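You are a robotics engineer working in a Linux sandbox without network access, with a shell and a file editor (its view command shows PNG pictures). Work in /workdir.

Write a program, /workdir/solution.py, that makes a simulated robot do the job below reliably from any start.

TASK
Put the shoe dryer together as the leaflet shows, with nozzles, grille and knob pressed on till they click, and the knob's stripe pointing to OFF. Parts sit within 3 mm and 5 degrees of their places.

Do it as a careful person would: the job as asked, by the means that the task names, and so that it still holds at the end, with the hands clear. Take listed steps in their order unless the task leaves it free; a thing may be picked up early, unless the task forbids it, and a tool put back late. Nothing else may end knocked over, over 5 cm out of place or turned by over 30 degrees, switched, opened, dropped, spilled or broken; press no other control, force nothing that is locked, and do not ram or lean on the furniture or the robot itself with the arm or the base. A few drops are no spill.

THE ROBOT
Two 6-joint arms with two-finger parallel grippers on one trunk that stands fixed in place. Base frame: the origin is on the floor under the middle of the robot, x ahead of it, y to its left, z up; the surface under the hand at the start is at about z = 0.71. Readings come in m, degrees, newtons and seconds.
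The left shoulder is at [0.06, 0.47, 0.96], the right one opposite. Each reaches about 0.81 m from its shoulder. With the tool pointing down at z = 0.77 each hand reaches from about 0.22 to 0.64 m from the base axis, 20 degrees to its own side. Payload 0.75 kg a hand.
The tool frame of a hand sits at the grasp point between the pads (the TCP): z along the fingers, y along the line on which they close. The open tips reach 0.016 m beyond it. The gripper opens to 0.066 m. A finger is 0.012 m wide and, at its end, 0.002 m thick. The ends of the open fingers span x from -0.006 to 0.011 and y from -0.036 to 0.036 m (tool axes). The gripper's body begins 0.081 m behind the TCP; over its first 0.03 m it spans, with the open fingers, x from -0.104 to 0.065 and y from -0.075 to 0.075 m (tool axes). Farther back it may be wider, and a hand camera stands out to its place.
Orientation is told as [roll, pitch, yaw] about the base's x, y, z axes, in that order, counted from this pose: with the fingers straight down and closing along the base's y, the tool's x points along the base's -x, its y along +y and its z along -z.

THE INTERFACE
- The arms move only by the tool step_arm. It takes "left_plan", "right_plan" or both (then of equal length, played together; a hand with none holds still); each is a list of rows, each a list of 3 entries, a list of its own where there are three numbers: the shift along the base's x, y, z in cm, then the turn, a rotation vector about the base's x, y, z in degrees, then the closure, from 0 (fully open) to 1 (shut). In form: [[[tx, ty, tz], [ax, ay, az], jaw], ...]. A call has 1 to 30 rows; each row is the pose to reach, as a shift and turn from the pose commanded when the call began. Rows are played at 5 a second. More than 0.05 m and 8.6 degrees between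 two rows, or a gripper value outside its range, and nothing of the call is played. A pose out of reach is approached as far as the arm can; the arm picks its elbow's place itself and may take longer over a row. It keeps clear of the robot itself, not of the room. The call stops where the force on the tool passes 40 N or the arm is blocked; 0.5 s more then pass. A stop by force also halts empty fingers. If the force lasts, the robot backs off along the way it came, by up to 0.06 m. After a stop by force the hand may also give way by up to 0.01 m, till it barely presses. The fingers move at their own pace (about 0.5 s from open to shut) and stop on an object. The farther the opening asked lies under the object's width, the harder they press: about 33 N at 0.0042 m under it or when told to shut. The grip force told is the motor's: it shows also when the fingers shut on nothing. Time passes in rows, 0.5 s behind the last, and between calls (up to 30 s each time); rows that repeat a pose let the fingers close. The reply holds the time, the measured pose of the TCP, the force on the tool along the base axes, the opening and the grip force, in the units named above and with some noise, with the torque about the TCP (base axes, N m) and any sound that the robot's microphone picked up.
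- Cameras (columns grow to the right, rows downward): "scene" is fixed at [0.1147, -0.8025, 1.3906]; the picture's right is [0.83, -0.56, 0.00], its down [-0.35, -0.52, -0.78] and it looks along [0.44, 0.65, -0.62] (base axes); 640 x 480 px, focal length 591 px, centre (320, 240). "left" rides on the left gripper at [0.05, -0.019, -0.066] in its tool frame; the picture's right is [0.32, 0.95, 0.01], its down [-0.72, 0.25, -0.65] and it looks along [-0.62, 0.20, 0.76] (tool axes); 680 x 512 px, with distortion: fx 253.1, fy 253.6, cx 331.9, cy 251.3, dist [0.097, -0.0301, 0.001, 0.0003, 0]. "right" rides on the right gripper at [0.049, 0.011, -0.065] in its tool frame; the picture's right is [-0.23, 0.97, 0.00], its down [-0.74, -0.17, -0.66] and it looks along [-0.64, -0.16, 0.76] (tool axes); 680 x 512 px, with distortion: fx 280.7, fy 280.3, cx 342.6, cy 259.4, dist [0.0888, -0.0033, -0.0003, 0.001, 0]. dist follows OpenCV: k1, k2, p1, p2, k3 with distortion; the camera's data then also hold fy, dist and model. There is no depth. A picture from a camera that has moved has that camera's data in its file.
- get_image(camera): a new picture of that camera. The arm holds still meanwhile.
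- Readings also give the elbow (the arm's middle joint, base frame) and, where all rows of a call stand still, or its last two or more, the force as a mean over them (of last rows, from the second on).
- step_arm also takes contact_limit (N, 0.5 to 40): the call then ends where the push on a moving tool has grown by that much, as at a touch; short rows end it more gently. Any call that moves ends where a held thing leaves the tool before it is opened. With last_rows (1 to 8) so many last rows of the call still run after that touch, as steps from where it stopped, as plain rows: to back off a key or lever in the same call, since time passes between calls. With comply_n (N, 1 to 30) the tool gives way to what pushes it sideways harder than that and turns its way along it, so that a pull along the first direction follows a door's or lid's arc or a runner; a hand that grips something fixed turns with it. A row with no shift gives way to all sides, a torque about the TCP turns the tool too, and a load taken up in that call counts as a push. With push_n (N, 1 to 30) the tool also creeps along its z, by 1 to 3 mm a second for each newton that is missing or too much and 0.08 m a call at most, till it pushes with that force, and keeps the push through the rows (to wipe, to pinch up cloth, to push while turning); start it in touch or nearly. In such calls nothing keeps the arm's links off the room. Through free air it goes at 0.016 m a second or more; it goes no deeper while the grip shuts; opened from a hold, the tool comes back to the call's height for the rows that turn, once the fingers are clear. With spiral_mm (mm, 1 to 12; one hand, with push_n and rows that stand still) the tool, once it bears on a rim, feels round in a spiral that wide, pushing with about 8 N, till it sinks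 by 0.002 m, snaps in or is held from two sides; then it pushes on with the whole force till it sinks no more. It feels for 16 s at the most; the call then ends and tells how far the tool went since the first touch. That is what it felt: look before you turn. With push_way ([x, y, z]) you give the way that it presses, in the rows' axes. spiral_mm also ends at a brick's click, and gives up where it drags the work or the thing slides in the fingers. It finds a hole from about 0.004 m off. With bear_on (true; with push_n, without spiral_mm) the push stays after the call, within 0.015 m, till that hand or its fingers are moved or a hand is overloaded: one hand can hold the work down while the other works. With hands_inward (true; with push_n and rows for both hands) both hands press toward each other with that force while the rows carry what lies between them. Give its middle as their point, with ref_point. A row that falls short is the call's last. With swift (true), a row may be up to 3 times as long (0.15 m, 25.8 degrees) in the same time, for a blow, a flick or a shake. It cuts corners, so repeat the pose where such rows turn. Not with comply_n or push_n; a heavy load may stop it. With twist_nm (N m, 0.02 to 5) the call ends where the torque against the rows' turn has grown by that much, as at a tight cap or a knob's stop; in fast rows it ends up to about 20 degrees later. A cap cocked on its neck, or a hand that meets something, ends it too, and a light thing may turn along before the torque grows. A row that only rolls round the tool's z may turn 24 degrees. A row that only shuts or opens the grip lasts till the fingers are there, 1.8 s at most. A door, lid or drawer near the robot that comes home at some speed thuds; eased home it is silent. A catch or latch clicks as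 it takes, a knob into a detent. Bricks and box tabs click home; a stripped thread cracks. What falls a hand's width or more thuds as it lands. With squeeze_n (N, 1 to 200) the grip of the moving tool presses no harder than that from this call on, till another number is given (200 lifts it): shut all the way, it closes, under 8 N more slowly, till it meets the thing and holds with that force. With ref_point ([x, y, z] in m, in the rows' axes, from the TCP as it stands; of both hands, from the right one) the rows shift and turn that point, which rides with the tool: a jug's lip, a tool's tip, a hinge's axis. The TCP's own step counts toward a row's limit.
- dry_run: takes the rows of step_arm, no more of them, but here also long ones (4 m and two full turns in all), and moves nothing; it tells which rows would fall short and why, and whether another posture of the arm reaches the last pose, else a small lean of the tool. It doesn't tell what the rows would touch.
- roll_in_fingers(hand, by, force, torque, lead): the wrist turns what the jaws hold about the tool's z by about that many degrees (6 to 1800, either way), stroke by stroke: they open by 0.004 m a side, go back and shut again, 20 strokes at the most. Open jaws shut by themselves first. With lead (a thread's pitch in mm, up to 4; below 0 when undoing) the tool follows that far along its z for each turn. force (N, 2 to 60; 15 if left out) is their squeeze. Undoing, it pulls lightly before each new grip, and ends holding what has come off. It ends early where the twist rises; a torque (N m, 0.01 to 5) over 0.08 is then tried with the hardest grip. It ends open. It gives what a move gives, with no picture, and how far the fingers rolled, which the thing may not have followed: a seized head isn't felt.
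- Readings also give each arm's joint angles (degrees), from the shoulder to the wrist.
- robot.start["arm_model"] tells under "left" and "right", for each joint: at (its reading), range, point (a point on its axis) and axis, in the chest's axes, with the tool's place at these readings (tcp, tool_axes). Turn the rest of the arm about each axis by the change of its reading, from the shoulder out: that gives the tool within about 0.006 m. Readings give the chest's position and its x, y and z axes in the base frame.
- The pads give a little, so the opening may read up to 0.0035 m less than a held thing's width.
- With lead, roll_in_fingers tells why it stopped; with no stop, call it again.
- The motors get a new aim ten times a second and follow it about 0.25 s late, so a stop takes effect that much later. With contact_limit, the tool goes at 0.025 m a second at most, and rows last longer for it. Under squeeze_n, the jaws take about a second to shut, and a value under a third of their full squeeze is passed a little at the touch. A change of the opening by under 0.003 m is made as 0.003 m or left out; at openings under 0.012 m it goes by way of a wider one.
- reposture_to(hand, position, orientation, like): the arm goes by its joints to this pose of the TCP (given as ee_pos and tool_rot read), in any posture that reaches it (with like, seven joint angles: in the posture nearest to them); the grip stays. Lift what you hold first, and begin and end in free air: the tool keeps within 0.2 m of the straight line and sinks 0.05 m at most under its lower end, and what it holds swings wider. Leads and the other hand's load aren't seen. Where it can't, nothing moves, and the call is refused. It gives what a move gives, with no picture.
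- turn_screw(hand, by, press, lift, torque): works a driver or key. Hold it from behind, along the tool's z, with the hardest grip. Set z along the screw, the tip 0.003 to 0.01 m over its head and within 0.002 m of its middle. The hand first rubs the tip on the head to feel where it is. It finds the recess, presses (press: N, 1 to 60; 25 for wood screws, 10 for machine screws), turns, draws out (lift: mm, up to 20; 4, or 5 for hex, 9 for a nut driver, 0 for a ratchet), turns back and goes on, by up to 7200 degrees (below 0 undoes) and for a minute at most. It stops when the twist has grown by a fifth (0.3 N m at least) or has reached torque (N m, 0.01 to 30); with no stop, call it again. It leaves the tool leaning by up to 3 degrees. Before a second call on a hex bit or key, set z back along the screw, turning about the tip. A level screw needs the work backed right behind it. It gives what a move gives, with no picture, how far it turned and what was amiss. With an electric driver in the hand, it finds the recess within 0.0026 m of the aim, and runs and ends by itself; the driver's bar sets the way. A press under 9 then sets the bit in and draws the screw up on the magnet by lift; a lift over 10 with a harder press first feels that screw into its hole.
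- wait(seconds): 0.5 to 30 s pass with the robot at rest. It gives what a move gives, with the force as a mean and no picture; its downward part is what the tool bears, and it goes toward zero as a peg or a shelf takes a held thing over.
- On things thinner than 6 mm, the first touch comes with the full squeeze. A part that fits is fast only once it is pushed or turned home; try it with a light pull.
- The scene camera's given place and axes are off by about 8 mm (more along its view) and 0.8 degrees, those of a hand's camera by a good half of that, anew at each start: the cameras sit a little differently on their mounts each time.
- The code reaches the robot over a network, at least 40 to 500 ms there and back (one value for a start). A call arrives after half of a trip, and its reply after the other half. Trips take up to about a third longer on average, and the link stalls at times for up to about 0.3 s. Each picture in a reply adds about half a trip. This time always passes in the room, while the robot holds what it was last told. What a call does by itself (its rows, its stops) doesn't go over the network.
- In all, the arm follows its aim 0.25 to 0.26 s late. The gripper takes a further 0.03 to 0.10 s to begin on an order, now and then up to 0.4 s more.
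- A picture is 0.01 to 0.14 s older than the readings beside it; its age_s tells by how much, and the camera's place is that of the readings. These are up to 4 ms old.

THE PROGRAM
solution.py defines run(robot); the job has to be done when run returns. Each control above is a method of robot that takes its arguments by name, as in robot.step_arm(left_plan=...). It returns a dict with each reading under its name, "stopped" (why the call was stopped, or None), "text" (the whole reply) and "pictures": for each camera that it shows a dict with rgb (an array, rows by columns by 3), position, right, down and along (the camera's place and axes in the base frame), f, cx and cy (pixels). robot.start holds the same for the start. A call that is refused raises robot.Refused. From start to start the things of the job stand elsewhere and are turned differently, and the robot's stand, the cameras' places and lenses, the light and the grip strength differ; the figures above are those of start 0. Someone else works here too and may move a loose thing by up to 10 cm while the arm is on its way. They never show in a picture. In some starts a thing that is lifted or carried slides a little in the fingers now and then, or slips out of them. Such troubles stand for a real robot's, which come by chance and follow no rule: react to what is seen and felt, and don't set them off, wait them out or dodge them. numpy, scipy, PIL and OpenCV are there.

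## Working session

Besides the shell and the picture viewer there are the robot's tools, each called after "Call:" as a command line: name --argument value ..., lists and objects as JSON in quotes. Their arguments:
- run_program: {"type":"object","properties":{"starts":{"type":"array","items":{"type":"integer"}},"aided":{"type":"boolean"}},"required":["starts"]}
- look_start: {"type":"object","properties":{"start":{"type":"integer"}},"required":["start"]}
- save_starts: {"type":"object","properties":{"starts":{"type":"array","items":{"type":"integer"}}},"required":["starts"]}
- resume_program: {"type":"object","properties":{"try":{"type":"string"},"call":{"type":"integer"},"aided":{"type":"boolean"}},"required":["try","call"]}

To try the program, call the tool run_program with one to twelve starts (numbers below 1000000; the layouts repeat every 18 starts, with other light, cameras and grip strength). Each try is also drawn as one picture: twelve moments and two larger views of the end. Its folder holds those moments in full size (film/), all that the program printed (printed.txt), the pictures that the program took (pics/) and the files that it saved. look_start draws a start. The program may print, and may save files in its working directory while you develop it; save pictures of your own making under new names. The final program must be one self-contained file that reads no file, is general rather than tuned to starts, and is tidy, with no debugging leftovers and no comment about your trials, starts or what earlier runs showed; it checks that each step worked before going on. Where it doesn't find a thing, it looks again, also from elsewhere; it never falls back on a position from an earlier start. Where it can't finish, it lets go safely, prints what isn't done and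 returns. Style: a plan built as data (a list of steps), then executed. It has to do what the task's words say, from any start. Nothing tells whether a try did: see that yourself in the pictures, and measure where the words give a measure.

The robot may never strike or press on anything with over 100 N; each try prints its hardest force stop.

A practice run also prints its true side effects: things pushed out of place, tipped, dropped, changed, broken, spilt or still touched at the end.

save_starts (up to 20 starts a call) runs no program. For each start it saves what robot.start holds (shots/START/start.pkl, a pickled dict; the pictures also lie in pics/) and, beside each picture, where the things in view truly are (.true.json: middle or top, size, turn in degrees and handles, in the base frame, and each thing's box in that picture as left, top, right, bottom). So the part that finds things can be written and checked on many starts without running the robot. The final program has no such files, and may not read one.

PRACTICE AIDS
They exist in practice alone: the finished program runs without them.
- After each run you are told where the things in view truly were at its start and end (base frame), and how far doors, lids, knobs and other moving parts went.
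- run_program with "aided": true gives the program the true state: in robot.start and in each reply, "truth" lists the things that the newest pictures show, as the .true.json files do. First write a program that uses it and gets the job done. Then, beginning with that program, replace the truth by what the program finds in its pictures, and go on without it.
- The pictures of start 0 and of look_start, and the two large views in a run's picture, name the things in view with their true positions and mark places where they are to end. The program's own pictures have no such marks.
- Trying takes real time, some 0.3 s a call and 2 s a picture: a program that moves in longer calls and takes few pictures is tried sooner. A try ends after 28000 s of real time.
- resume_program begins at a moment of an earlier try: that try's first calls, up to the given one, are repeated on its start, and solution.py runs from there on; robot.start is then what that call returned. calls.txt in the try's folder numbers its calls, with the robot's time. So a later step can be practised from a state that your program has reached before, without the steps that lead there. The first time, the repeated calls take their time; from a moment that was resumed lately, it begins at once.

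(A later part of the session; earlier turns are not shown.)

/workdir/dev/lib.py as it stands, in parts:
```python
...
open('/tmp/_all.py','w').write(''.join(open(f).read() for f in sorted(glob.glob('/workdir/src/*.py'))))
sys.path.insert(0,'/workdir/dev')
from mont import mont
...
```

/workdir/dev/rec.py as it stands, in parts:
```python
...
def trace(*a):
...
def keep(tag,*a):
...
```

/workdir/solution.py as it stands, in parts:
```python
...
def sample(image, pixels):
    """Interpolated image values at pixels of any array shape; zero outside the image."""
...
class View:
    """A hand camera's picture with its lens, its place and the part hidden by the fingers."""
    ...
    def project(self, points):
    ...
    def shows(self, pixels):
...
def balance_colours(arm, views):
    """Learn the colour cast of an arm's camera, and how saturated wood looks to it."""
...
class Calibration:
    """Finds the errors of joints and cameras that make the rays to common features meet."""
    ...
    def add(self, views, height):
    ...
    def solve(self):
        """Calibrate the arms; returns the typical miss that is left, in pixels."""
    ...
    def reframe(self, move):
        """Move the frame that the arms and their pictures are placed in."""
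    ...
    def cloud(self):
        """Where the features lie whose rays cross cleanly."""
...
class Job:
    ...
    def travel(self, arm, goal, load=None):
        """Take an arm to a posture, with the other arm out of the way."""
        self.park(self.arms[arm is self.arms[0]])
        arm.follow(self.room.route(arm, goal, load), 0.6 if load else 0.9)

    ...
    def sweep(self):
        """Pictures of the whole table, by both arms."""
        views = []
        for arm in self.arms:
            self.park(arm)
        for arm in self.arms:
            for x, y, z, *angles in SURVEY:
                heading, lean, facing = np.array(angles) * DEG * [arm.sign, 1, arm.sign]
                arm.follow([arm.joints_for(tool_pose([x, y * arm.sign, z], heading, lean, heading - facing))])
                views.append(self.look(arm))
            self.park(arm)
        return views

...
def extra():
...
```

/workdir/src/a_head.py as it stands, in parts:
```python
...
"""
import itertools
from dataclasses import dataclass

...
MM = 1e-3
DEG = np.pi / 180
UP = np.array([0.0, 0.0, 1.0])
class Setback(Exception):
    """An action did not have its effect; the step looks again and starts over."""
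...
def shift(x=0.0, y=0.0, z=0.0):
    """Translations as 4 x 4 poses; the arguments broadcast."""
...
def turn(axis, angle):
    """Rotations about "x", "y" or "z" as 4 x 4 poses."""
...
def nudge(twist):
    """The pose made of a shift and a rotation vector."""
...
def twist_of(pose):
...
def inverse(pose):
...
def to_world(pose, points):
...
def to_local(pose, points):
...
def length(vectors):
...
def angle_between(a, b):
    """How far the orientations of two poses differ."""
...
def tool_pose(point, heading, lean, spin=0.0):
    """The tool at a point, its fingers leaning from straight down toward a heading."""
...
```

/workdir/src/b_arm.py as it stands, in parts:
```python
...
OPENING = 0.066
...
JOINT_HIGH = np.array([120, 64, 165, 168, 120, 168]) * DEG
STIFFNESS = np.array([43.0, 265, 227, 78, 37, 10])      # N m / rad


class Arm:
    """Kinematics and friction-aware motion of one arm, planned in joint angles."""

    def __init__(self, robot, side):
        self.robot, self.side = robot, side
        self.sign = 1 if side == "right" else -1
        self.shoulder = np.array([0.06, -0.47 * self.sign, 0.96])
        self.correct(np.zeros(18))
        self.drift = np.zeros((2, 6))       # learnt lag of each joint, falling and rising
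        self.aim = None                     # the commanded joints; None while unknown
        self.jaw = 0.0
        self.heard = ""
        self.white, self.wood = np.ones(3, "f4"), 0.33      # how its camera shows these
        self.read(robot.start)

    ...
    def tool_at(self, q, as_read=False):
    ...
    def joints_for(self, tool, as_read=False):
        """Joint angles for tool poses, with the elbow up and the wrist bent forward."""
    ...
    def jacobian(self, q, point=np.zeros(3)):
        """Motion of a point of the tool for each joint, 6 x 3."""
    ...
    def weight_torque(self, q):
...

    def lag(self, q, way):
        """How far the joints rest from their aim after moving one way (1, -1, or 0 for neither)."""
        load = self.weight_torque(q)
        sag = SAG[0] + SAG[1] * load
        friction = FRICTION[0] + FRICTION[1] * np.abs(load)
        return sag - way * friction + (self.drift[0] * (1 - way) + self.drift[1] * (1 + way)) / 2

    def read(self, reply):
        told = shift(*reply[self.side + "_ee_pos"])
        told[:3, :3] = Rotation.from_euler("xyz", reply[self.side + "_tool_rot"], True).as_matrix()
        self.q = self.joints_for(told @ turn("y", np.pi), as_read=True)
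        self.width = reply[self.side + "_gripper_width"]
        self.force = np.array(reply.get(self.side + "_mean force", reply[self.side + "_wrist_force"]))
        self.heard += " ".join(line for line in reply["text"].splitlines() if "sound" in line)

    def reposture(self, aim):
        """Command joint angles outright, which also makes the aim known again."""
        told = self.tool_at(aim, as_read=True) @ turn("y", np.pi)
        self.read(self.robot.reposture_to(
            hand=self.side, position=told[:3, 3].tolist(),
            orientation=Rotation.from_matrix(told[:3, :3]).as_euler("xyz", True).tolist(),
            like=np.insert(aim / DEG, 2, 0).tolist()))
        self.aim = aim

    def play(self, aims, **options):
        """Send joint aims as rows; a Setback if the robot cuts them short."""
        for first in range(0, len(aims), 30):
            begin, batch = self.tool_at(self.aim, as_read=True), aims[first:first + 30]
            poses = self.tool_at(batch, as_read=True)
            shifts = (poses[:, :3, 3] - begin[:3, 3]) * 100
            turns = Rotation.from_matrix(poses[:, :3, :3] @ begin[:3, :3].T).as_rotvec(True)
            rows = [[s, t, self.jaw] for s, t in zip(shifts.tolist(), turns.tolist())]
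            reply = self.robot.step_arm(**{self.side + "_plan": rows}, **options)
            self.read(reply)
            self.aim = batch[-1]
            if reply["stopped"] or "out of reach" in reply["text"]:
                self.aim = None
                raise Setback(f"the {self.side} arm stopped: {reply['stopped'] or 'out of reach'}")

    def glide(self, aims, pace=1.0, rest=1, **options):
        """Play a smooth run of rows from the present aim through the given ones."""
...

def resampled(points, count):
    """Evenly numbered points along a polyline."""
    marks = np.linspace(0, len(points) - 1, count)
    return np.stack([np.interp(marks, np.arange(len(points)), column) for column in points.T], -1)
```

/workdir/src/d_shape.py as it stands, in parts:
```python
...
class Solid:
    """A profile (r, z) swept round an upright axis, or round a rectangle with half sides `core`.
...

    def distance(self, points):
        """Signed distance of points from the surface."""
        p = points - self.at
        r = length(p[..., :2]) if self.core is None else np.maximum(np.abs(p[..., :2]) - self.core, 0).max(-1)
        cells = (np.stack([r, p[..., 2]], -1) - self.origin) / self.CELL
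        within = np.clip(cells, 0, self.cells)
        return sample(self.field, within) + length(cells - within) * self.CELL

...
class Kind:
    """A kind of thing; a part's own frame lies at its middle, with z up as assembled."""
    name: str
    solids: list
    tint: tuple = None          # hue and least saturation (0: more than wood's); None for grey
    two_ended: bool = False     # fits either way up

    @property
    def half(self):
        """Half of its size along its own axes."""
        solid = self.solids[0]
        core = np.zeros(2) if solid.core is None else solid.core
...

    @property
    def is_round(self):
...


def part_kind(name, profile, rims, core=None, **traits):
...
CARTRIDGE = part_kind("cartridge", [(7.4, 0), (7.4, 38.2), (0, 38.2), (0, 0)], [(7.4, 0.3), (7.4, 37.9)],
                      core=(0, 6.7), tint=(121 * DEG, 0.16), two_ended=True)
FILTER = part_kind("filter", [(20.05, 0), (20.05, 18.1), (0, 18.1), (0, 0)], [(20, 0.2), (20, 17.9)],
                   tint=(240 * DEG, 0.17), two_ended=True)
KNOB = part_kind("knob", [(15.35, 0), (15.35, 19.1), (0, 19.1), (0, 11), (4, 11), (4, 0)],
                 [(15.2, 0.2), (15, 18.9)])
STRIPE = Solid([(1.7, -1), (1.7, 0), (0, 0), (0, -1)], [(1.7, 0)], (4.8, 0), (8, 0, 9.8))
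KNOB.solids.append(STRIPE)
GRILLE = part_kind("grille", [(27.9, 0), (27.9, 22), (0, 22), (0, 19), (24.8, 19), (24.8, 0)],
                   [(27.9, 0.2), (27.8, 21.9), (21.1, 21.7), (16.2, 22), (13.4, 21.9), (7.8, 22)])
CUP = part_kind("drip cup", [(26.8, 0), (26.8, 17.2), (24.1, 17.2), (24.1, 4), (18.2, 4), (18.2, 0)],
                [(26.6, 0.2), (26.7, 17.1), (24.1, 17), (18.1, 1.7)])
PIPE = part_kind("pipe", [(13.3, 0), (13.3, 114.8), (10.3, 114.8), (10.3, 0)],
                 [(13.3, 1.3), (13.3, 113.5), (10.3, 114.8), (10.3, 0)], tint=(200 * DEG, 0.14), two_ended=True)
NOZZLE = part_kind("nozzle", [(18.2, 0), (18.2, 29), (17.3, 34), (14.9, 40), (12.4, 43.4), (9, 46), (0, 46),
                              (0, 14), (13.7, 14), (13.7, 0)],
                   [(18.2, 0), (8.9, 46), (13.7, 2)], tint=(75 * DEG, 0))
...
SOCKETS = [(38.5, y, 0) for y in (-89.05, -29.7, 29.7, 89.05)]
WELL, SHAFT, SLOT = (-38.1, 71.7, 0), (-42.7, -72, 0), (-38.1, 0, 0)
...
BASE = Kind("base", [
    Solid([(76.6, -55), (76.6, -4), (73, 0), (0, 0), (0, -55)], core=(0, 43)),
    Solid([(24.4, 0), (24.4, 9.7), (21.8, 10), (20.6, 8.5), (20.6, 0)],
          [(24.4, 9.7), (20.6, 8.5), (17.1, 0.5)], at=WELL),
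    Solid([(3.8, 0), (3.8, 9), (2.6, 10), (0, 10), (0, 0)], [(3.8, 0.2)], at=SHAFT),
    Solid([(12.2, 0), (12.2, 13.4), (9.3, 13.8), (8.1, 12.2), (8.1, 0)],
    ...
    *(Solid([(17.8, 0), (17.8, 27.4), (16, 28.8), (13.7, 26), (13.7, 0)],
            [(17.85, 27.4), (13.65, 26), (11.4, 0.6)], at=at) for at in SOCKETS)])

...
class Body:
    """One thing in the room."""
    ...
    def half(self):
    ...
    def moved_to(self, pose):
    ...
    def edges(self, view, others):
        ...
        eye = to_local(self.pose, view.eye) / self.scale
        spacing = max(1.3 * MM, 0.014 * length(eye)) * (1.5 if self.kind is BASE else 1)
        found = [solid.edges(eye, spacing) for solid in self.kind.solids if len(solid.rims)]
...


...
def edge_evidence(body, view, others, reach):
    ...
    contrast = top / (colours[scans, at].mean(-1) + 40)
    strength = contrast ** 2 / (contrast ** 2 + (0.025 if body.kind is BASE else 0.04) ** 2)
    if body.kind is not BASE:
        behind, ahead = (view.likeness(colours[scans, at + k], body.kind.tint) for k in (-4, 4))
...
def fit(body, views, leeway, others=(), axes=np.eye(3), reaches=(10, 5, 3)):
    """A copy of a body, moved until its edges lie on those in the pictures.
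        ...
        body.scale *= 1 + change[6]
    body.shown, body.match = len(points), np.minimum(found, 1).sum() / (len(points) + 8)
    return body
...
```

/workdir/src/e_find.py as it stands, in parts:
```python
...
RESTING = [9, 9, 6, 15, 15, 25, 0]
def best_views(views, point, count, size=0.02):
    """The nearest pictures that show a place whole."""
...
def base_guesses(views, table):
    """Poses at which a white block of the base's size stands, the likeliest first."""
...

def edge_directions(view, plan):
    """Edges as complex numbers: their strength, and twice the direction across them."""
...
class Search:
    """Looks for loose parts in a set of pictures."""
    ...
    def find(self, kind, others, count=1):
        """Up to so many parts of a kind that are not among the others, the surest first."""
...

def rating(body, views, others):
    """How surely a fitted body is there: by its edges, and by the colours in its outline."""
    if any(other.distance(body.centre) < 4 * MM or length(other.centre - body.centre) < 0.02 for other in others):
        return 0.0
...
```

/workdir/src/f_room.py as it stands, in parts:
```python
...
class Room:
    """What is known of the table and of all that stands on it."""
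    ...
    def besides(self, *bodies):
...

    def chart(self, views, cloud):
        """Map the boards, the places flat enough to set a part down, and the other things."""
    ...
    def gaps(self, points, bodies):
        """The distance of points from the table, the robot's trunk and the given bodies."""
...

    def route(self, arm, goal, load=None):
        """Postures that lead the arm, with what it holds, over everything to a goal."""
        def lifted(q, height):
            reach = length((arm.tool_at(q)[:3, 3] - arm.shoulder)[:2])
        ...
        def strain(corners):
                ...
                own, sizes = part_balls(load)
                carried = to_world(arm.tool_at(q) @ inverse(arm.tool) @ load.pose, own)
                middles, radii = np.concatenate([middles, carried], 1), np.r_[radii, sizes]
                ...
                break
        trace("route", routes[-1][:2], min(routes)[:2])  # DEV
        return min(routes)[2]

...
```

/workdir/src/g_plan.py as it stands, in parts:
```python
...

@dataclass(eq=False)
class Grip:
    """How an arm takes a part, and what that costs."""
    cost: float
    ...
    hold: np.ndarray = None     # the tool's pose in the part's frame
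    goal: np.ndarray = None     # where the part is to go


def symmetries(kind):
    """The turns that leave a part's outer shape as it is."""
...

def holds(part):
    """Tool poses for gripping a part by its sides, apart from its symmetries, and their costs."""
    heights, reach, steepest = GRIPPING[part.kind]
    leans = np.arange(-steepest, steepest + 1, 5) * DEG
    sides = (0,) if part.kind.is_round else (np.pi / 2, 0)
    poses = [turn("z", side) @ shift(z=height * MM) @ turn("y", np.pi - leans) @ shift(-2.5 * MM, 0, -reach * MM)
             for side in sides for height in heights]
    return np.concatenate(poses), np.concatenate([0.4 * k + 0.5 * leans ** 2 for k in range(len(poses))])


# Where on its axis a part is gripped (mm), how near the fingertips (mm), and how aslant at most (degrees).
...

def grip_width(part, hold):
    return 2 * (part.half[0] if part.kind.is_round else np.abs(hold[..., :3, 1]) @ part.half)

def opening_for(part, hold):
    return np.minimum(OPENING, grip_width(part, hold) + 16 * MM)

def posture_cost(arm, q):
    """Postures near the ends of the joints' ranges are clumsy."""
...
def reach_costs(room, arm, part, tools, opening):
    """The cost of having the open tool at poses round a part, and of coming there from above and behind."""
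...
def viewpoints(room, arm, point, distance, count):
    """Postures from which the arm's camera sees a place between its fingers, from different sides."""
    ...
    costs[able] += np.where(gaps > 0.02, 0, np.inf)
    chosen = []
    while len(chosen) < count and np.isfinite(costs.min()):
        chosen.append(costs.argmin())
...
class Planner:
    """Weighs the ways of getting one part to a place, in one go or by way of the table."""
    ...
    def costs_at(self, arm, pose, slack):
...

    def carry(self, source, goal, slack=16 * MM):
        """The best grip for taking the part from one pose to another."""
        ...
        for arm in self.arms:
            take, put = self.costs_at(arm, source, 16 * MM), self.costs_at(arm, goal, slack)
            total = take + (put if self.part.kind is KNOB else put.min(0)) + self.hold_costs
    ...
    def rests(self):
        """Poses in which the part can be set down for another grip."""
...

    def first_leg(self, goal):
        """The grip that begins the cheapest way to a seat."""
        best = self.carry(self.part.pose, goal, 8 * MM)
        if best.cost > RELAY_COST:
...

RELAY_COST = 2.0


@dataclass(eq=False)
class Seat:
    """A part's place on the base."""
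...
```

View /workdir/view/a.png

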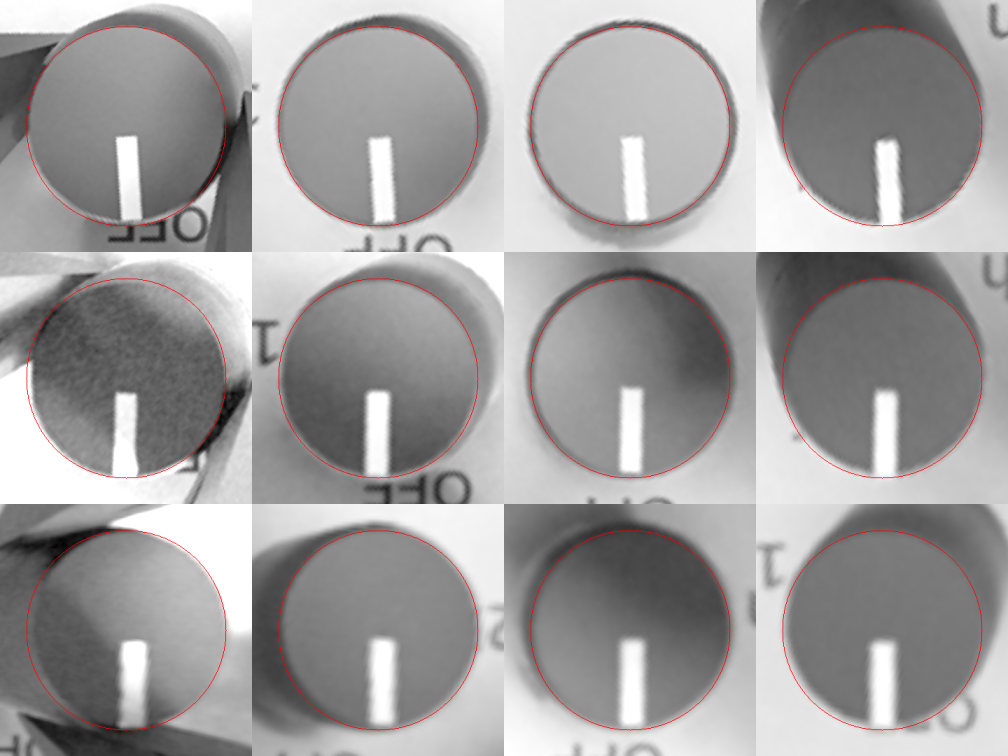

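```bash
cd /workdir && python - <<'E'
def sub(f,a,b,n=1):
    s=open(f).read();assert s.count(a)>=1,(f,a);open(f,'w').write(s.replace(a,b) if n==0 else s.replace(a,b,n))
def cut(f,a,b,new):
    s=open(f).read();i=s.index(a);j=s.index(b,i) if b else len(s);open(f,'w').write(s[:i]+new+s[j:])
open('dev/ed.py','w').write('''def sub(f,a,b,n=1):
    f='/workdir/src/'+f;s=open(f).read();assert s.count(a)>=1,(f,a);open(f,'w').write(s.replace(a,b) if n==0 else s.replace(a,b,n))
def cut(f,a,b,new):
    f='/workdir/src/'+f;s=open(f).read();i=s.index(a);j=s.index(b,i) if b else len(s);open(f,'w').write(s[:i]+new+s[j:])
''')
f='src/a_head.py'
sub(f,'import itertools\n','import copy\nimport itertools\n')
f='src/b_arm.py'
cut(f,'STIFFNESS =','\n\n\nclass Arm','''STIFFNESS = np.array([140.0, 235, 335, 78, 105, 10])      # N m / rad
# How far the joints hang under their aim and trail it: always, and per N m of the arm's weight.
SAG = np.array([[0, 0.05, 0.3, 0, 0.05, 0], [0, 0.2, 0, 0.7, 0.3, 0.8]]) * DEG
FRICTION = np.array([[0.13, 0.47, 0.36, 0.1, 0.15, 0.12], [0, 0.1, 0, 0, 0, 0]]) * DEG''')
cut(f,'        self.drift = np','        self.white','''        self.aim, self.aim_known = None, False      # the commanded joints
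        self.jaw = 0.0
        self.load = self.held = None        # the part in the fingers, and its pose in the tool's frame
        self.heard = ""
''')
cut(f,'    def lag(','def resampled','''    def lag(self, q, way):
        """How far the joints rest from their aim after moving one way (1, -1, or 0 for neither)."""
        weight = self.weight_torque(q)
        return SAG[0] + SAG[1] * weight - way * (FRICTION[0] + FRICTION[1] * np.abs(weight))

    def read(self, reply):
        self.heard += str(reply.get("heard", ""))
        if self.side + "_ee_pos" in reply:
            told = shift(*reply[self.side + "_ee_pos"])
            told[:3, :3] = Rotation.from_euler("xyz", reply[self.side + "_tool_rot"], True).as_matrix()
            self.q = self.joints_for(told @ turn("y", np.pi), as_read=True)
            self.width = reply[self.side + "_gripper_width"]
            if self.load:
                self.load.pose = self.tool @ self.held

    def hold(self, part, pose):
        """Note that a part is in the fingers, at this pose in the room."""
        self.load, self.held, part.pose = part, inverse(self.tool) @ pose, pose

    def look(self):
        reply = self.robot.get_image(camera=self.side)
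        self.read(reply)
        return View(self, reply["pictures"][self.side])

    def regain_aim(self):
        """In free air, command the present posture outright, as rows count from the last command."""
        if not self.aim_known:
            self.aim = self.q - self.lag(self.q, 0)
            told = self.tool_at(self.aim, as_read=True) @ turn("y", np.pi)
            self.read(self.robot.reposture_to(
                hand=self.side, position=told[:3, 3].tolist(),
                orientation=Rotation.from_matrix(told[:3, :3]).as_euler("xyz", True).tolist(),
                like=np.insert(self.aim / DEG, 2, 0).tolist()))
            self.aim_known = True

    def play(self, aims):
        """Send joint aims as rows; a Setback if the robot cuts them short."""
        for first in range(0, len(aims), 30):
            begin, batch = self.tool_at(self.aim, as_read=True), aims[first:first + 30]
            poses = self.tool_at(batch, as_read=True)
            shifts = (poses[:, :3, 3] - begin[:3, 3]) * 100
            turns = Rotation.from_matrix(poses[:, :3, :3] @ begin[:3, :3].T).as_rotvec(True)
            rows = [[s, t, self.jaw] for s, t in zip(shifts.tolist(), turns.tolist())]
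            reply = self.robot.step_arm(**{self.side + "_plan": rows})
            self.read(reply)
            self.aim = batch[-1]
            if reply["stopped"] or "out of reach" in reply["text"]:
                self.aim, self.aim_known = self.q, False
                raise Setback(reply["stopped"] or f"a pose was out of the {self.side} arm's reach")

    def glide(self, aims, pace):
        """Play a smooth run of rows from the present aim through the given ones."""
        aims = resampled(np.vstack([self.aim, aims]), 8 * len(aims) + 1)
        poses = self.tool_at(aims, as_read=True)
        rows = np.maximum(length(np.diff(poses[:, :3, 3], axis=0)) / 0.045,
                          angle_between(poses[1:], poses[:-1]) / (8 * DEG)) / pace
        rows = np.r_[0, np.cumsum(rows + 1e-9)]
        count = int(np.ceil(rows[-1] + 1.7))
        speed = np.minimum(1, np.minimum(np.arange(1, count + 1) / 2, np.arange(count, 0, -1) / 3.3))
        marks = np.r_[np.cumsum(speed) / speed.sum(), 1] * rows[-1]
        self.play(np.stack([np.interp(marks, rows, column) for column in aims.T], -1))

    def follow(self, postures, pace=0.9):
        """Move through postures, aiming ahead of each joint by its sag and friction."""
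        aims = []
        for begin, end in zip([self.q, *postures], postures):
            stretch = np.linspace(begin, end, 6)
            stretch[0] += (end - begin) * min(0.1, 2 * DEG / (np.abs(end - begin).max() + 1e-9))
            aims.append(stretch - self.lag(stretch, np.clip((end - begin) / (0.1 * DEG), -1, 1)))
        self.glide(np.vstack(aims), pace)

    def posture_for(self, tool):
        """Like joints_for, near the present posture; a Setback for poses out of reach."""
        q = self.joints_for(tool)
        if self.leeway(q).min() < -5.5 * DEG or np.abs(q - self.q).max() > 80 * DEG:
            raise Setback(f"the {self.side} arm can't take that pose")
        return q

    def move(self, tool, pace=0.3):
        """Move the tool straight to a pose nearby."""
        twist = twist_of(inverse(self.tool) @ tool)
        shares = np.linspace(0, 1, 2 + int(length(twist[:3]) / 0.02))[1:]
        self.follow(self.posture_for(np.array([self.tool @ nudge(twist * share) for share in shares])), pace)

    def miss(self, tool, point):
        """How far a point of the tool lies from where it would at the given pose."""
        return to_world(self.tool, point) - to_world(tool, point)

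    def settle(self, tool, point, tolerance):
        """Move to a pose, and again until a point of the tool is where it should be."""
        for _ in range(5):
            self.move(tool, 0.15)
            trace("settle", self.miss(tool, point) / MM, (self.q - self.joints_for(tool)) / DEG)  # DEV
            if length(self.miss(tool, point) * [1, 1, 0.6]) < tolerance:
                break

    def push(self, tool, point, force):
        """Bear straight down with a point of the tool, on the way to a pose below."""
        height = max(0.0, self.miss(tool, point)[2] - 3 * MM)
        above, q = self.posture_for(shift(z=np.array([height + 5 * MM, height])) @ tool)
        way = np.clip((q - above) / (0.1 * DEG), -1, 1) * (force > 0)
        self.glide([q - self.lag(q, way) - self.jacobian(q, point) @ UP * force / STIFFNESS], 0.15)
        trace("push", force, self.miss(tool, point) / MM, _ROBOT.last[self.side + "_wrist_force"], self.heard)  # DEV

    def set_opening(self, opening):
        """The fingers go to this opening with the next rows."""
        self.jaw = float(np.clip(1 - opening / OPENING, 0, 1))

    def work_fingers(self, opening):
        self.set_opening(opening)
        self.play(np.array([self.aim] * 3))


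''')
f='src/d_shape.py'
cut(f,'KNOB = part_kind','KNOB.solids','''KNOB = part_kind("knob", [(15.3, 0), (15.3, 18.1), (14.3, 19.1), (0, 19.1), (0, 11), (4, 11), (4, 0)],
                 [(15.2, 0.2), (14.4, 19.1)])
STRIPE = Solid([(1.5, -1), (1.5, 0), (0, 0), (0, -1)], [(1.5, 0)], (4.55, 0), (7.6, 0, 10.1))
''')
sub(f,'''    def distance(self, points):
        """Signed''','''    def shifted(self, offset):
        twin = copy.copy(self)
        twin.at, twin.middle = self.at + offset, self.middle + offset
        return twin

    def distance(self, points):
        """Signed''')
sub(f,'''    two_ended: bool = False     # fits either way up
''','''    two_ended: bool = False     # fits either way up
    is_part: bool = True
''')
sub(f,'for at in SOCKETS)])','for at in SOCKETS)], is_part=False)')
sub(f,'(1.5 if self.kind is BASE else 1)','(1 if self.kind.is_part else 1.5)')
sub(f,'(0.025 if body.kind is BASE else 0.04)','(0.04 if body.kind.is_part else 0.025)')
sub(f,'if body.kind is not BASE:','if body.kind.is_part:')
sub(f,'''    body.shown, body.match =''','''    if body.kind is KNOB:
        body.pose = body.pose @ turn("z", stripe_slant(body, views))
    body.shown, body.match =''')
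s=open(f).read().rstrip('\n')+'''


def stripe_slant(knob, views):
    """The same angle once it is small, told finely by the run of the stripe's middle line."""
    x, y = np.mgrid[3:12.1:0.5, -4.5:4.51:0.1]
    grid = to_world(knob.pose, (np.stack([x, y, 0 * x], -1) * MM + STRIPE.at * UP) * knob.scale)
    total, weight = 0.0, 1 / (6 * DEG) ** 2
    for view in views:
        pixels = view.project(grid)
        level = sample(view.rgb, pixels).mean(-1)
        low, high = np.percentile(level, (35, 88), axis=1, keepdims=True)
        if to_local(knob.pose, view.eye)[2] > 0.03 and view.shows(pixels).all() and (high - low).min() > 12:
            bright = np.clip(2 * (level - low) / (high - low) - 0.5, 0, 1)
            line, scatter = np.polyfit(x[:, 0], (bright * y).sum(1) / bright.sum(1), 1, full=True)[:2]
            doubt = (4 * DEG * length(view.eye - knob.centre)) ** 2 + 0.02 * scatter[0]
            total, weight = total + line[0] / doubt, weight + 1 / doubt
    return total / weight


'''
open(f,'w').write(s)
f='src/f_room.py'
sub(f,'''    def route(self, arm, goal, load=None):
        """Postures that lead the arm, with what it holds, over everything to a goal."""
''','''    def route(self, arm, goal):
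        """Postures that lead the arm, with what it holds, over everything to a goal."""
        load = arm.load

''')
sub(f,'arm.tool_at(q) @ inverse(arm.tool) @ load.pose','arm.tool_at(q) @ arm.held')
sub(f,'''        trace("route", routes[-1][:2], min(routes)[:2])  # DEV
''','''        if min(routes)[0] > 0.002: trace("route", min(routes)[0] / MM, min(routes)[1])  # DEV
''')
sub(f,'''    def chart(''','''    def loose(self, kind=None):
        return [part for part in self.parts if not part.seated and kind in (None, part.kind)]

    def dryer(self):
        """The base and the parts that sit on it, as one body."""
        solids = [solid.shifted(to_local(self.base.pose, part.centre) / self.base.scale)
                  for part in self.parts if part.seated for solid in part.kind.solids]
        return Body(Kind("dryer", BASE.solids + solids, is_part=False), self.base.pose, self.base.scale)

    def move_dryer(self, pose):
        move = pose @ inverse(self.base.pose)
        for body in self.besides(*self.loose()):
            body.pose = move @ body.pose

    def chart(''')
f='src/g_plan.py'
cut(f,'def holds(','def grip_width','''def holds(part):
    """Tool poses for gripping a part by its sides, apart from its symmetries, and their costs."""
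    leans = np.arange(-110, 111, 5) * DEG
    sides = (0,) if part.kind.is_round else (np.pi / 2, 0)
    poses = [turn("z", side) @ shift(z=height * MM) @ turn("y", np.pi - leans) @ shift(*UP * bite * MM - FINGERTIP)
             for height, bite in GRIPPING[part.kind] for side in sides]
    return np.concatenate(poses), np.concatenate([0.4 * k + 0.4 * leans ** 2 for k in range(len(poses))])


''')
sub(f,'''
@dataclass(eq=False)
class Grip:''','''
# Where on its axis a part is gripped, and how far the fingertips reach past that point, in mm.
GRIPPING = {CARTRIDGE: [(8, 6), (5, 2.5)], FILTER: [(5.5, 3.5)], KNOB: [(3, 6)], GRILLE: [(3, 6)],
            CUP: [(2.5, 5)], PIPE: [(38, 7), (15, 7)], NOZZLE: [(-3, 7)]}
FINGERTIP = np.array([2.6, 0, 17]) * MM
TAKING, LEAVING = 16 * MM, 9 * MM       # how much wider than a part the fingers open
RELAY_COST = 2.0


@dataclass(eq=False)
class Grip:''')
cut(f,'def opening_for','def posture_cost','')
sub(f,'''RELAY_COST = 2.0


@dataclass(eq=False)
class Seat''','''@dataclass(eq=False)
class Seat''')
cut(f,'@dataclass(eq=False)\nclass Seat',None,'')
sub(f,'def carry(self, source, goal, slack=16 * MM):','def carry(self, source, goal):')
sub(f,'self.costs_at(arm, source, 16 * MM), self.costs_at(arm, goal, slack)','self.costs_at(arm, source, TAKING), self.costs_at(arm, goal, LEAVING)')
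sub(f,', goal, 8 * MM)',', goal)',0)
sub(f,'''    chosen = []
''','''    lines = point - sights[able, None] * np.linspace(0.06, 0.14, 7)[:, None]
    costs[able] += 3 * np.clip(1 - room.gaps(lines, room.bodies).min(-1) / 0.025, 0, 1)
    chosen = []
''')
E
cat > src/h_job.py <<'E'
# ---------------------------------------------------------------- looking about

# Poses of the right tool for the first pictures: x, y, z, then heading, lean and facing in degrees.
SURVEY = [(0.30, -0.12, 0.98, 0, 0, 30), (0.49, -0.08, 0.91, 0, 20, 20), (0.42, -0.13, 0.94, -60, 35, 130),
          (0.36, -0.41, 0.92, -60, 40, 110), (0.43, -0.51, 0.92, -50, 15, 120), (0.36, -0.36, 0.93, 40, 25, 40),
          (0.50, -0.36, 0.96, 180, 10, 10), (0.44, -0.39, 0.93, 40, 35, -110), (0.47, -0.15, 0.94, 110, 40, -60),
          (0.38, -0.13, 0.94, 140, 45, 10), (0.50, -0.40, 0.96, 110, 40, -50), (0.39, -0.38, 0.91, 160, 35, 0),
          (0.33, -0.44, 0.97, 110, 40, -30)]
ROUGH_TABLE = 0.71
KIT = {PIPE: 4, NOZZLE: 4, FILTER: 1, CARTRIDGE: 1, GRILLE: 1, CUP: 4, KNOB: 1}


class Scout:
    """Takes the arms through free air and keeps what is known of the room up to date."""

    def __init__(self, robot):
        self.arms = [Arm(robot, side) for side in ("left", "right")]
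        self.room = None

    def other(self, arm):
        return self.arms[arm is self.arms[0]]

    def nearest(self, point):
        return min(self.arms, key=lambda arm: length(arm.shoulder - point))

    def park(self, arm):
        goal = arm.joints_for(tool_pose([0.33, -0.55 * arm.sign, 1.02], -15 * DEG * arm.sign, 10 * DEG))
        arm.regain_aim()
        if np.abs(arm.q - goal).max() > 8 * DEG:
            arm.follow(self.room.route(arm, goal) if self.room else [goal])

    def travel(self, arm, goal):
        """Take an arm to a posture, with the other arm out of the way."""
        self.park(self.other(arm))
        arm.regain_aim()
        if not arm.load:
            arm.set_opening(OPENING)
        arm.follow(self.room.route(arm, goal), 0.6 if arm.load else 0.9)

    def look_round(self, arm, point, distance, count):
        views = []
        for q in viewpoints(self.room, arm, point, distance, count):
            self.travel(arm, q)
            views.append(arm.look())
        return views

    def sweep(self):
        """Pictures of the whole table, by both arms."""
        views = []
        for arm in self.arms:
            self.park(arm)
        for arm in self.arms:
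            for x, y, z, *angles in SURVEY:
                heading, lean, facing = np.array(angles) * DEG * [arm.sign, 1, arm.sign]
                arm.follow([arm.joints_for(tool_pose([x, y * arm.sign, z], heading, lean, heading - facing))])
                views.append(arm.look())
            self.park(arm)
            balance_colours(arm, views)
        return views

    def survey(self):
        """Calibrate the robot, then find the base, the parts and the free space."""
        views, calibration = self.sweep(), Calibration(self.arms)
        calibration.add(views, ROUGH_TABLE + 0.02)
        calibration.solve()
        self.room = Room(find_dryer(Body(BASE, np.eye(4), 1.0), views, ROUGH_TABLE, [12, 12, 10, 1, 1, 6, 3]))
        close = [view for arm in self.arms for view in self.look_round(arm, self.room.base.centre, 0.23, 3)]
        calibration.add(close, ROUGH_TABLE + 0.02)
        miss = calibration.solve()
        views += close
        base = fit(self.room.base, best_views(views, self.room.base.centre, 16, 0.05), [12, 12, 10, 1, 1, 6, 3])
        trace("base", miss, base.match, base.centre, base.scale)  # DEV
        if miss > 0.6 or fit(base, close, [1, 1, 1, 0, 0, 1, 0]).match < 0.45:
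            raise Setback("the pictures of the base don't agree")
        level = shift(*base.centre) @ turn("z", np.arctan2(base.pose[1, 0], base.pose[0, 0]))
        calibration.reframe(level @ inverse(base.pose))
        self.room = Room(base.moved_to(level))
        self.find_parts(views)
        self.room.chart(views, calibration.cloud())
        keep("room", [a.errors for a in self.arms], [(b.kind.name, b.pose, b.scale) for b in self.room.bodies], self.room.boards, self.room.flat, self.room.clutter)  # DEV

    def missing(self, kind):
        return KIT[kind] - sum(part.kind is kind for part in self.room.parts)

    def find_parts(self, views):
        search = Search(views, self.room.table, self.room.base.scale)
        for kind in KIT:
            if self.missing(kind):
                found = search.find(kind, self.room.bodies, self.missing(kind))
                trace("found", kind.name, *[(np.round(b.centre, 3).tolist(), round(np.arccos(b.pose[2, 2]) / DEG), round(float(b.match), 2)) for b in found])  # DEV
                self.room.parts += found

    def follow_dryer(self, views):
        """Note a small shift of the dryer; tells whether the pictures show it about where it was."""
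        dryer = self.room.dryer()
        seen = fit(dryer, views, [3, 3, 0, 0, 0, 1, 0], self.room.loose())
        corners = np.array([SOCKETS[0], SOCKETS[-1]]) * MM
        moved = length(to_world(seen.pose, corners) - to_world(dryer.pose, corners)).max()
        trace("dryer", moved / MM, seen.match, seen.shown)  # DEV
        if seen.match > 0.4 and moved > 1 * MM:
            self.room.move_dryer(seen.pose)
        return seen.match > 0.4

    def seek_dryer(self, arm):
        """Look at the dryer from above and find it again if it was moved; gives the pictures."""
        views = self.look_round(arm, self.room.base.centre, 0.27, 4)
        if not self.follow_dryer(views):
            self.room.move_dryer(find_dryer(self.room.dryer(), views, self.room.table, [12, 12, 0, 0, 0, 6, 0]).pose)
        return views

    def seek_parts(self, kind, near):
        """Look for missing parts round the place where one was last, then over the whole table."""
        if near is not None:
            near = np.r_[near[:2], self.room.table + 0.03]
            self.find_parts(self.look_round(self.nearest(near), near, 0.25, 5))
        if self.missing(kind):
            views = []
            for arm in self.arms:
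                views += self.seek_dryer(arm)
                for x, y in itertools.product((0.3, 0.45, 0.62), (0.05, 0.25, 0.45)):
                    views += self.look_round(arm, np.array([x, -y * arm.sign, self.room.table]), 0.28, 2)
            self.room.parts = [part for part in self.room.parts if part.seated]
            self.find_parts(views)


# ---------------------------------------------------------------- handling parts

@dataclass(eq=False)
class Seat:
    """A part's place on the base; lengths in mm."""
    kind: Kind
    at: tuple           # on the deck
    height: float       # of the part's underside over the deck
    entry: float        # how far above that the part meets its seat
    force: float = 4    # the least push that it gets, N
    short: float = 0    # how far above home the fingers may have to let go
    clicks: bool = False
    part: Body = None

    def pose(self, base):
        middle = np.array(self.at) * MM + UP * (self.height * MM + self.kind.half[2])
        return base.pose @ shift(*middle * base.scale)

    def errors(self, part, base):
        """How far a part lies beside and above its place, and by what angle it is off."""
        offset = inverse(self.pose(base)) @ part.pose
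        if self.kind.is_round and self.kind is not KNOB:
            angle = np.arccos(min(1, abs(offset[2, 2]) if self.kind.two_ended else offset[2, 2]))
        else:
            angle = angle_between(offset, np.eye(4) if self.kind is KNOB else symmetries(self.kind)).min()
        return length(offset[:2, 3]), offset[2, 3], angle


PROBES = np.array([[0, 0], [0, 0], [0, 0], [1, 1], [-1, -1], [1, -1], [-1, 1]]) * 1.1 * MM
PUSHES = (4, 9, 14, 18, 3, 22, 26)      # N; the pause frees a part that has jammed


def backed_off(tool, distance):
    return shift(z=distance / 2) @ tool @ shift(z=-distance / 2)


class Fitter(Scout):
    """Takes parts and puts them on the dryer."""

    def __init__(self, robot):
        super().__init__(robot)
        self.last_seen = None       # where the part that is missing was last

    def lose(self, part):
        self.room.parts.remove(part)
        self.last_seen = part.centre

    def confirm(self, part, views, leeway):
        """Correct a part's pose by new pictures; a Setback if they don't show it there."""
        seen = fit(part, views, leeway, self.room.bodies)
        sureness = rating(seen, views, self.room.besides(part), clashes=False)
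        trace("seen", (seen.centre - part.centre) / MM, angle_between(seen.pose, part.pose) / DEG, seen.match, sureness, seen.shown)  # DEV
        if sureness < 0.3:
            self.lose(part)
            raise Setback(f"the {part.kind.name} is not where it was expected")
        part.pose = seen.pose

    def take(self, part, grip):
        """Close in on a part, looking as the hand comes nearer, and lift it."""
        arm, width = grip.arm, grip_width(part, grip.hold)
        self.travel(arm, arm.joints_for(backed_off(part.pose @ grip.hold, 0.07)))
        self.confirm(part, [arm.look()], [3, 3, 0.5, 1.5, 1.5, 4, 0])
        arm.move(backed_off(part.pose @ grip.hold, 0.035))
        self.confirm(part, [arm.look()], [2, 2, 0.5, 1, 1, 3, 0.5])
        arm.set_opening(width + TAKING)
        arm.settle(part.pose @ grip.hold, FINGERTIP, 1.3 * MM)
        self.confirm(part, [arm.look()], [1, 1, 0.3, 0.5, 0.5, 2, 2])
        if length(arm.miss(part.pose @ grip.hold, FINGERTIP)) > 4 * MM:
            raise Setback(f"the fingers did not get round the {part.kind.name}")
        arm.work_fingers(0)
        trace("closed", arm.width / MM, width / MM)  # DEV
        if not -5.5 * MM < arm.width - width < 1.5 * MM:
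            self.lose(part)
            raise Setback(f"the fingers did not close on the {part.kind.name}")
        arm.hold(part, shift(*-to_local(arm.tool, part.centre)[1] * arm.tool[:3, 1]) @ part.pose)
        arm.move(shift(z=0.035) @ arm.tool)
        self.measure_load(arm, arm.look())

    def measure_load(self, arm, view):
        """See how the part lies in the fingers."""
        part = arm.load
        if arm.width < 8 * MM:
            raise Setback(f"the {part.kind.name} slipped out of the fingers")
        still, slid = (fit(part, [view], leeway, self.room.bodies, arm.tool[:3, :3], reaches)
                       for leeway, reaches in (([0.6, 0.2, 0.6, 0.3, 0.7, 0.3, 2], (5, 3)),
                                               ([4, 0.3, 4, 1, 8, 1, 0.5], (18, 10, 5, 3))))
        arm.hold(part, (slid if slid.match > still.match + 0.07 else still).pose)
        trace("inhand", arm.held[:3, 3] / MM, still.match, slid.match, (slid.centre - still.centre) @ arm.tool[:3, :3] / MM, angle_between(slid.pose, still.pose) / DEG, arm.width / MM)  # DEV
        keep("inhand", part.kind.name, arm.held, part.scale)  # DEV

    def bring_over(self, arm, goal, height):
        """Carry the part to above a goal, turned as suits the arm; gives the goal so turned."""
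        part = arm.load
        goals = goal @ (np.eye(4)[None] if part.kind is KNOB else symmetries(part.kind))
        costs = reach_costs(self.room, arm, part, shift(z=3 * MM) @ goals @ inverse(arm.held), arm.width + LEAVING)
        if not np.isfinite(costs.min()):
            raise Setback(f"the {part.kind.name} can't be set down as it is held")
        goal = goals[costs.argmin()]
        self.travel(arm, arm.joints_for(shift(z=height + 0.025) @ goal @ inverse(arm.held)))
        return goal

    def let_go(self, arm, tool, foot):
        arm.push(tool, foot, 0)
        arm.load = None
        arm.work_fingers(arm.width + LEAVING + 2 * MM)
        arm.move(shift(z=0.02) @ backed_off(arm.tool, 0.04))

    def set_down(self, arm, goal):
        """Stand the part on the table."""
        part, goal = arm.load, self.bring_over(arm, goal, 0.01)
        self.measure_load(arm, arm.look())
        tool, middle = goal @ inverse(arm.held), arm.held[:3, 3]
        arm.move(tool, 0.15)
        for _ in range(4):
            tool = shift(z=min(0.0, arm.miss(tool, middle)[2])) @ tool
            arm.push(tool, middle, 3)
            if arm.miss(tool, middle)[2] > -2.5 * MM:
                break
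        self.let_go(arm, tool, middle)
        self.confirm(part, self.look_round(arm, part.centre, 0.17, 2), RESTING)

    def enter(self, arm, goal, entry):
        """Feel the part into the mouth of its seat; gives the tool's pose at home and the part's foot."""
        for probe in PROBES:
            home = goal @ inverse(arm.held)
            foot = to_local(home, goal[:3, 3] - UP * arm.load.half[2])
            tried = shift(*probe) @ home
            arm.settle(shift(z=entry + 5 * MM) @ tried, foot, 1 * MM)
            arm.move(shift(z=entry - 7 * MM) @ tried, 0.08)
            trace("dip", arm.miss(home, foot) / MM - UP * entry / MM)  # DEV
            for force in (3, 6):
                if arm.miss(home, foot)[2] > entry - 4 * MM:
                    arm.push(tried, foot, force)
            if arm.miss(home, foot)[2] < entry - 4 * MM or "snap" in arm.heard:
                return home, foot
            arm.move(shift(z=entry + 12 * MM) @ home, 0.15)
            self.measure_load(arm, arm.look())
        raise Setback(f"the {arm.load.kind.name} does not find its seat")

    def insert(self, arm, seat):
        """Put the part that an arm holds on its seat and push it home."""
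        room, entry = self.room, seat.entry * MM * self.room.base.scale
        for _ in range(3):
            goal = self.bring_over(arm, shift(z=seat.short * MM) @ seat.pose(room.base), entry + 0.015)
            on_base = inverse(room.base.pose) @ shift(z=-seat.short * MM) @ goal
            if self.follow_dryer([arm.look()]):
                break
            self.seek_dryer(self.other(arm))
        goal = room.base.pose @ on_base
        arm.move(shift(z=entry + 0.015) @ goal @ inverse(arm.held))
        self.measure_load(arm, arm.look())
        arm.heard = ""
        home, foot = self.enter(arm, goal, entry)
        if arm.miss(home, foot)[2] > 12 * MM:
            arm.move(shift(z=3 * MM) @ home, 0.12)
        for force in PUSHES:
            if "snap" in arm.heard:
                break
            arm.push(home, foot, force)
            if not seat.clicks and force >= seat.force and arm.miss(home, foot)[2] < (seat.short + 1.5) * MM:
                break
        self.let_go(arm, home, foot)

    def press_top(self, part):
        """Press a part home with the tips of shut fingers; tells whether it clicked."""
        headings, leans, spins = np.mgrid[0:360:15, 0:55:5, 0:360:90].reshape(3, -1) * DEG
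        tools = tool_pose(part.centre + UP * part.half[2], headings, leans, spins) @ shift(*-FINGERTIP)
        costs = np.array([reach_costs(self.room, arm, part, tools, 0.0) + 2 * leans ** 2 for arm in self.arms])
        if not np.isfinite(costs.min()):
            raise Setback(f"the top of the {part.kind.name} is out of reach")
        arm, tool = self.arms[costs.min(1).argmin()], tools[costs.min(0).argmin()]
        self.travel(arm, arm.joints_for(shift(z=0.045) @ tool))
        arm.work_fingers(0)
        arm.settle(shift(z=7 * MM) @ tool, FINGERTIP, 1.3 * MM)
        arm.heard = ""
        for force in (3, 10, 16, 21, 25, 28, 31):
            if "snap" not in arm.heard:
                arm.push(tool, FINGERTIP, force)
        arm.push(tool, FINGERTIP, 0)
        arm.move(shift(z=0.045) @ tool)
        return "snap" in arm.heard

    def inspect(self, arm, part, seat):
        """See how a part sits on its seat."""
        self.confirm(part, self.look_round(arm, part.centre, 0.17, 2), [2, 2, 4, 3, 3, 6, 0])
        trace("RESULT", part.kind.name, np.array(seat.errors(part, self.room.base)) / [MM, MM, DEG])  # DEV
        return seat.errors(part, self.room.base)

    def secure(self, arm, part, seat):
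        """Check a part that was put on its seat, and press it once more if it is not home."""
        clicked = "snap" in arm.heard
        aside, above, angle = self.inspect(arm, part, seat)
        if aside < 3 * MM and not clicked and (seat.clicks or above > 1.5 * MM) and part.kind not in (CUP, PIPE):
            clicked = self.press_top(part)
            aside, above, angle = self.inspect(arm, part, seat)
        if not clicked and (seat.clicks or aside > 2.5 * MM or above > 2.2 * MM or angle > 4.5 * DEG):
            raise Setback(f"the {part.kind.name} does not sit right")
        part.pose, part.seated, seat.part = seat.pose(self.room.base), True, part

    def choose(self, seats):
        """Share the parts among the seats; gives part, grip and seat for the most awkward pair."""
        parts = self.room.loose(seats[0].kind)
        goals = [shift(z=seat.short * MM) @ seat.pose(self.room.base) for seat in seats]
        grips = [[*map(Planner(self.room, self.arms, part).first_leg, goals)] for part in parts]
        pairings = ([(part, row[k], seats[k]) for part, row, k in zip(parts, grips, order)]
                    for order in itertools.permutations(range(len(seats))))
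        pairs = min(pairings, key=lambda pairs: sum(min(grip.cost, 99) for _, grip, _ in pairs))
        pairs = [pair for pair in pairs if np.isfinite(pair[1].cost)]
        if not pairs:
            for part in parts:
                self.lose(part)
            raise Setback(f"no {seats[0].kind.name} within reach was found")
        return max(pairs, key=lambda pair: pair[1].cost)

    def advance(self, seats):
        """Bring one part onto one of the seats, or to a place from which it can get there."""
        if self.missing(seats[0].kind):
            self.seek_parts(seats[0].kind, self.last_seen)
        part, grip, seat = self.choose(seats)
        trace("====", part.kind.name, grip.arm.side, "lean", np.arccos(-grip.hold[2, 2]) / DEG, "cost", grip.cost, "seat" if grip.direct else "relay")  # DEV
        self.take(part, grip)
        if grip.direct:
            self.insert(grip.arm, seat)
            self.secure(grip.arm, part, seat)
        else:
            self.set_down(grip.arm, grip.goal)

    def free_hands(self):
        """After a setback: stand what is held on the table and lift the hands clear."""
        for arm in self.arms:
            if arm.load and arm.width < 8 * MM:
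                self.lose(arm.load)
                arm.load = None
            if self.room and arm.tool[2, 3] < 1.0:
                if not arm.load:
                    arm.work_fingers(arm.width + LEAVING)
                arm.move(shift(z=0.05) @ arm.tool)
            if arm.load:
                self.measure_load(arm, arm.look())
                self.set_down(arm, Planner(self.room, self.arms, arm.load).nearest_rest(arm))


# ---------------------------------------------------------------- the plan

def make_plan():
    """The leaflet's steps in their order: what each is called, and the seats that it fills."""
    return [
        ("scent cartridge into its slot", [Seat(CARTRIDGE, SLOT, 0.3, entry=13.5, force=22)]),
        ("air filter into its well", [Seat(FILTER, WELL, 0, entry=10, short=4)]),
        ("knob onto its shaft, stripe to OFF", [Seat(KNOB, SHAFT, 0.4, entry=10, clicks=True)]),
        ("grille over the filter", [Seat(GRILLE, WELL, 0.1, entry=10, clicks=True)]),
        ("drip cups round the sockets", [Seat(CUP, at, 0.5, entry=28.3) for at in SOCKETS]),
        ("air pipes into the sockets", [Seat(PIPE, at, 0.6, entry=28) for at in SOCKETS]),
        ("nozzles onto the pipes", [Seat(NOZZLE, at, 102.4, entry=13, clicks=True) for at in SOCKETS]),
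    ]


def attempt(fitter, robot, action, *arguments):
    """Try an action, and get the hands free and clear if it fails; tells whether it worked."""
    try:
        action(*arguments)
        return True
    except (Setback, robot.Refused) as setback:
        print("Setback:", setback)
        trace("SETBACK", setback)  # DEV
    for _ in range(3):
        try:
            fitter.free_hands()
            break
        except (Setback, robot.Refused) as setback:
            print("Setback while clearing the hands:", setback)
            trace("SETBACK2", setback)  # DEV
    return False


def run(robot):
    fitter, plan = Fitter(robot), make_plan()
    if any(attempt(fitter, robot, fitter.survey) for _ in range(3)):
        for _, seats in plan:
            for _ in range(6 + 3 * len(seats)):
                free = [seat for seat in seats if not seat.part]
                if free:
                    attempt(fitter, robot, fitter.advance, free)
            if not all(seat.part for seat in seats):
                break
    for arm in fitter.arms:
        attempt(fitter, robot, fitter.park, arm)
    undone = [name for name, seats in plan if not all(seat.part for seat in seats)]
    print("Not done: " + "; ".join(undone) if undone else "The shoe dryer is assembled.")
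E
python - <<'E'
import sys;sys.path.insert(0,'/workdir/dev')
from ed import *
sub('e_find.py','def rating(body, views, others):','def rating(body, views, others, clashes=True):')
sub('e_find.py','    if any(other.distance(body.centre) < 4 * MM or length(other.centre - body.centre) < 0.02 for other in others):','    if clashes and any(other.distance(body.centre) < 4 * MM or length(other.centre - body.centre) < 0.02\n                       for other in others):')
sub('e_find.py','def edge_directions','''def find_dryer(dryer, views, table, leeway):
    """The dryer, fitted to the place where the pictures show it."""
    for guess in base_guesses(views, table):
        seen = fit(dryer.moved_to(guess), best_views(views, guess[:3, 3], 10, 0.05) or views, leeway,
                   reaches=(14, 9, 5, 3))
        if seen.match > 0.48:
            return seen
    raise Setback("the dryer's base was not found")


def edge_directions''')
sub('g_plan.py','''where the part is to go
''','''where the part is to go
    direct: bool = True         # whether that is its seat
''')
sub('g_plan.py','''                    leg.cost += RELAY_COST + self.carry(rest, goal).cost
''','''                    leg.cost, leg.direct = leg.cost + RELAY_COST + self.carry(rest, goal).cost, False
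''')
sub('g_plan.py','''    def first_leg''','''    def nearest_rest(self, arm):
        """The best pose for setting the part down as the arm holds it now."""
        turns = np.eye(4)[None] if self.part.kind is KNOB else symmetries(self.part.kind)
        return min(self.rests(), key=lambda rest: reach_costs(
            self.room, arm, self.part, rest @ turns @ inverse(arm.held), arm.width + LEAVING).min())

    def first_leg''')
E
cat > dev/build.sh <<'E'
#!/bin/bash
# build.sh -> test build with recorder; build.sh final -> clean build
cd /workdir
if [ "$1" = final ]; then cat src/*.py | grep -v '# DEV$' > solution.py; else cat src/*.py $1 dev/rec.py > solution.py; fi
python -c "import solution" && wc -l solution.py
E
bash dev/build.sh; python -m pyflakes solution.py 2>/dev/null | head
```

```text
1757 solution.py
```

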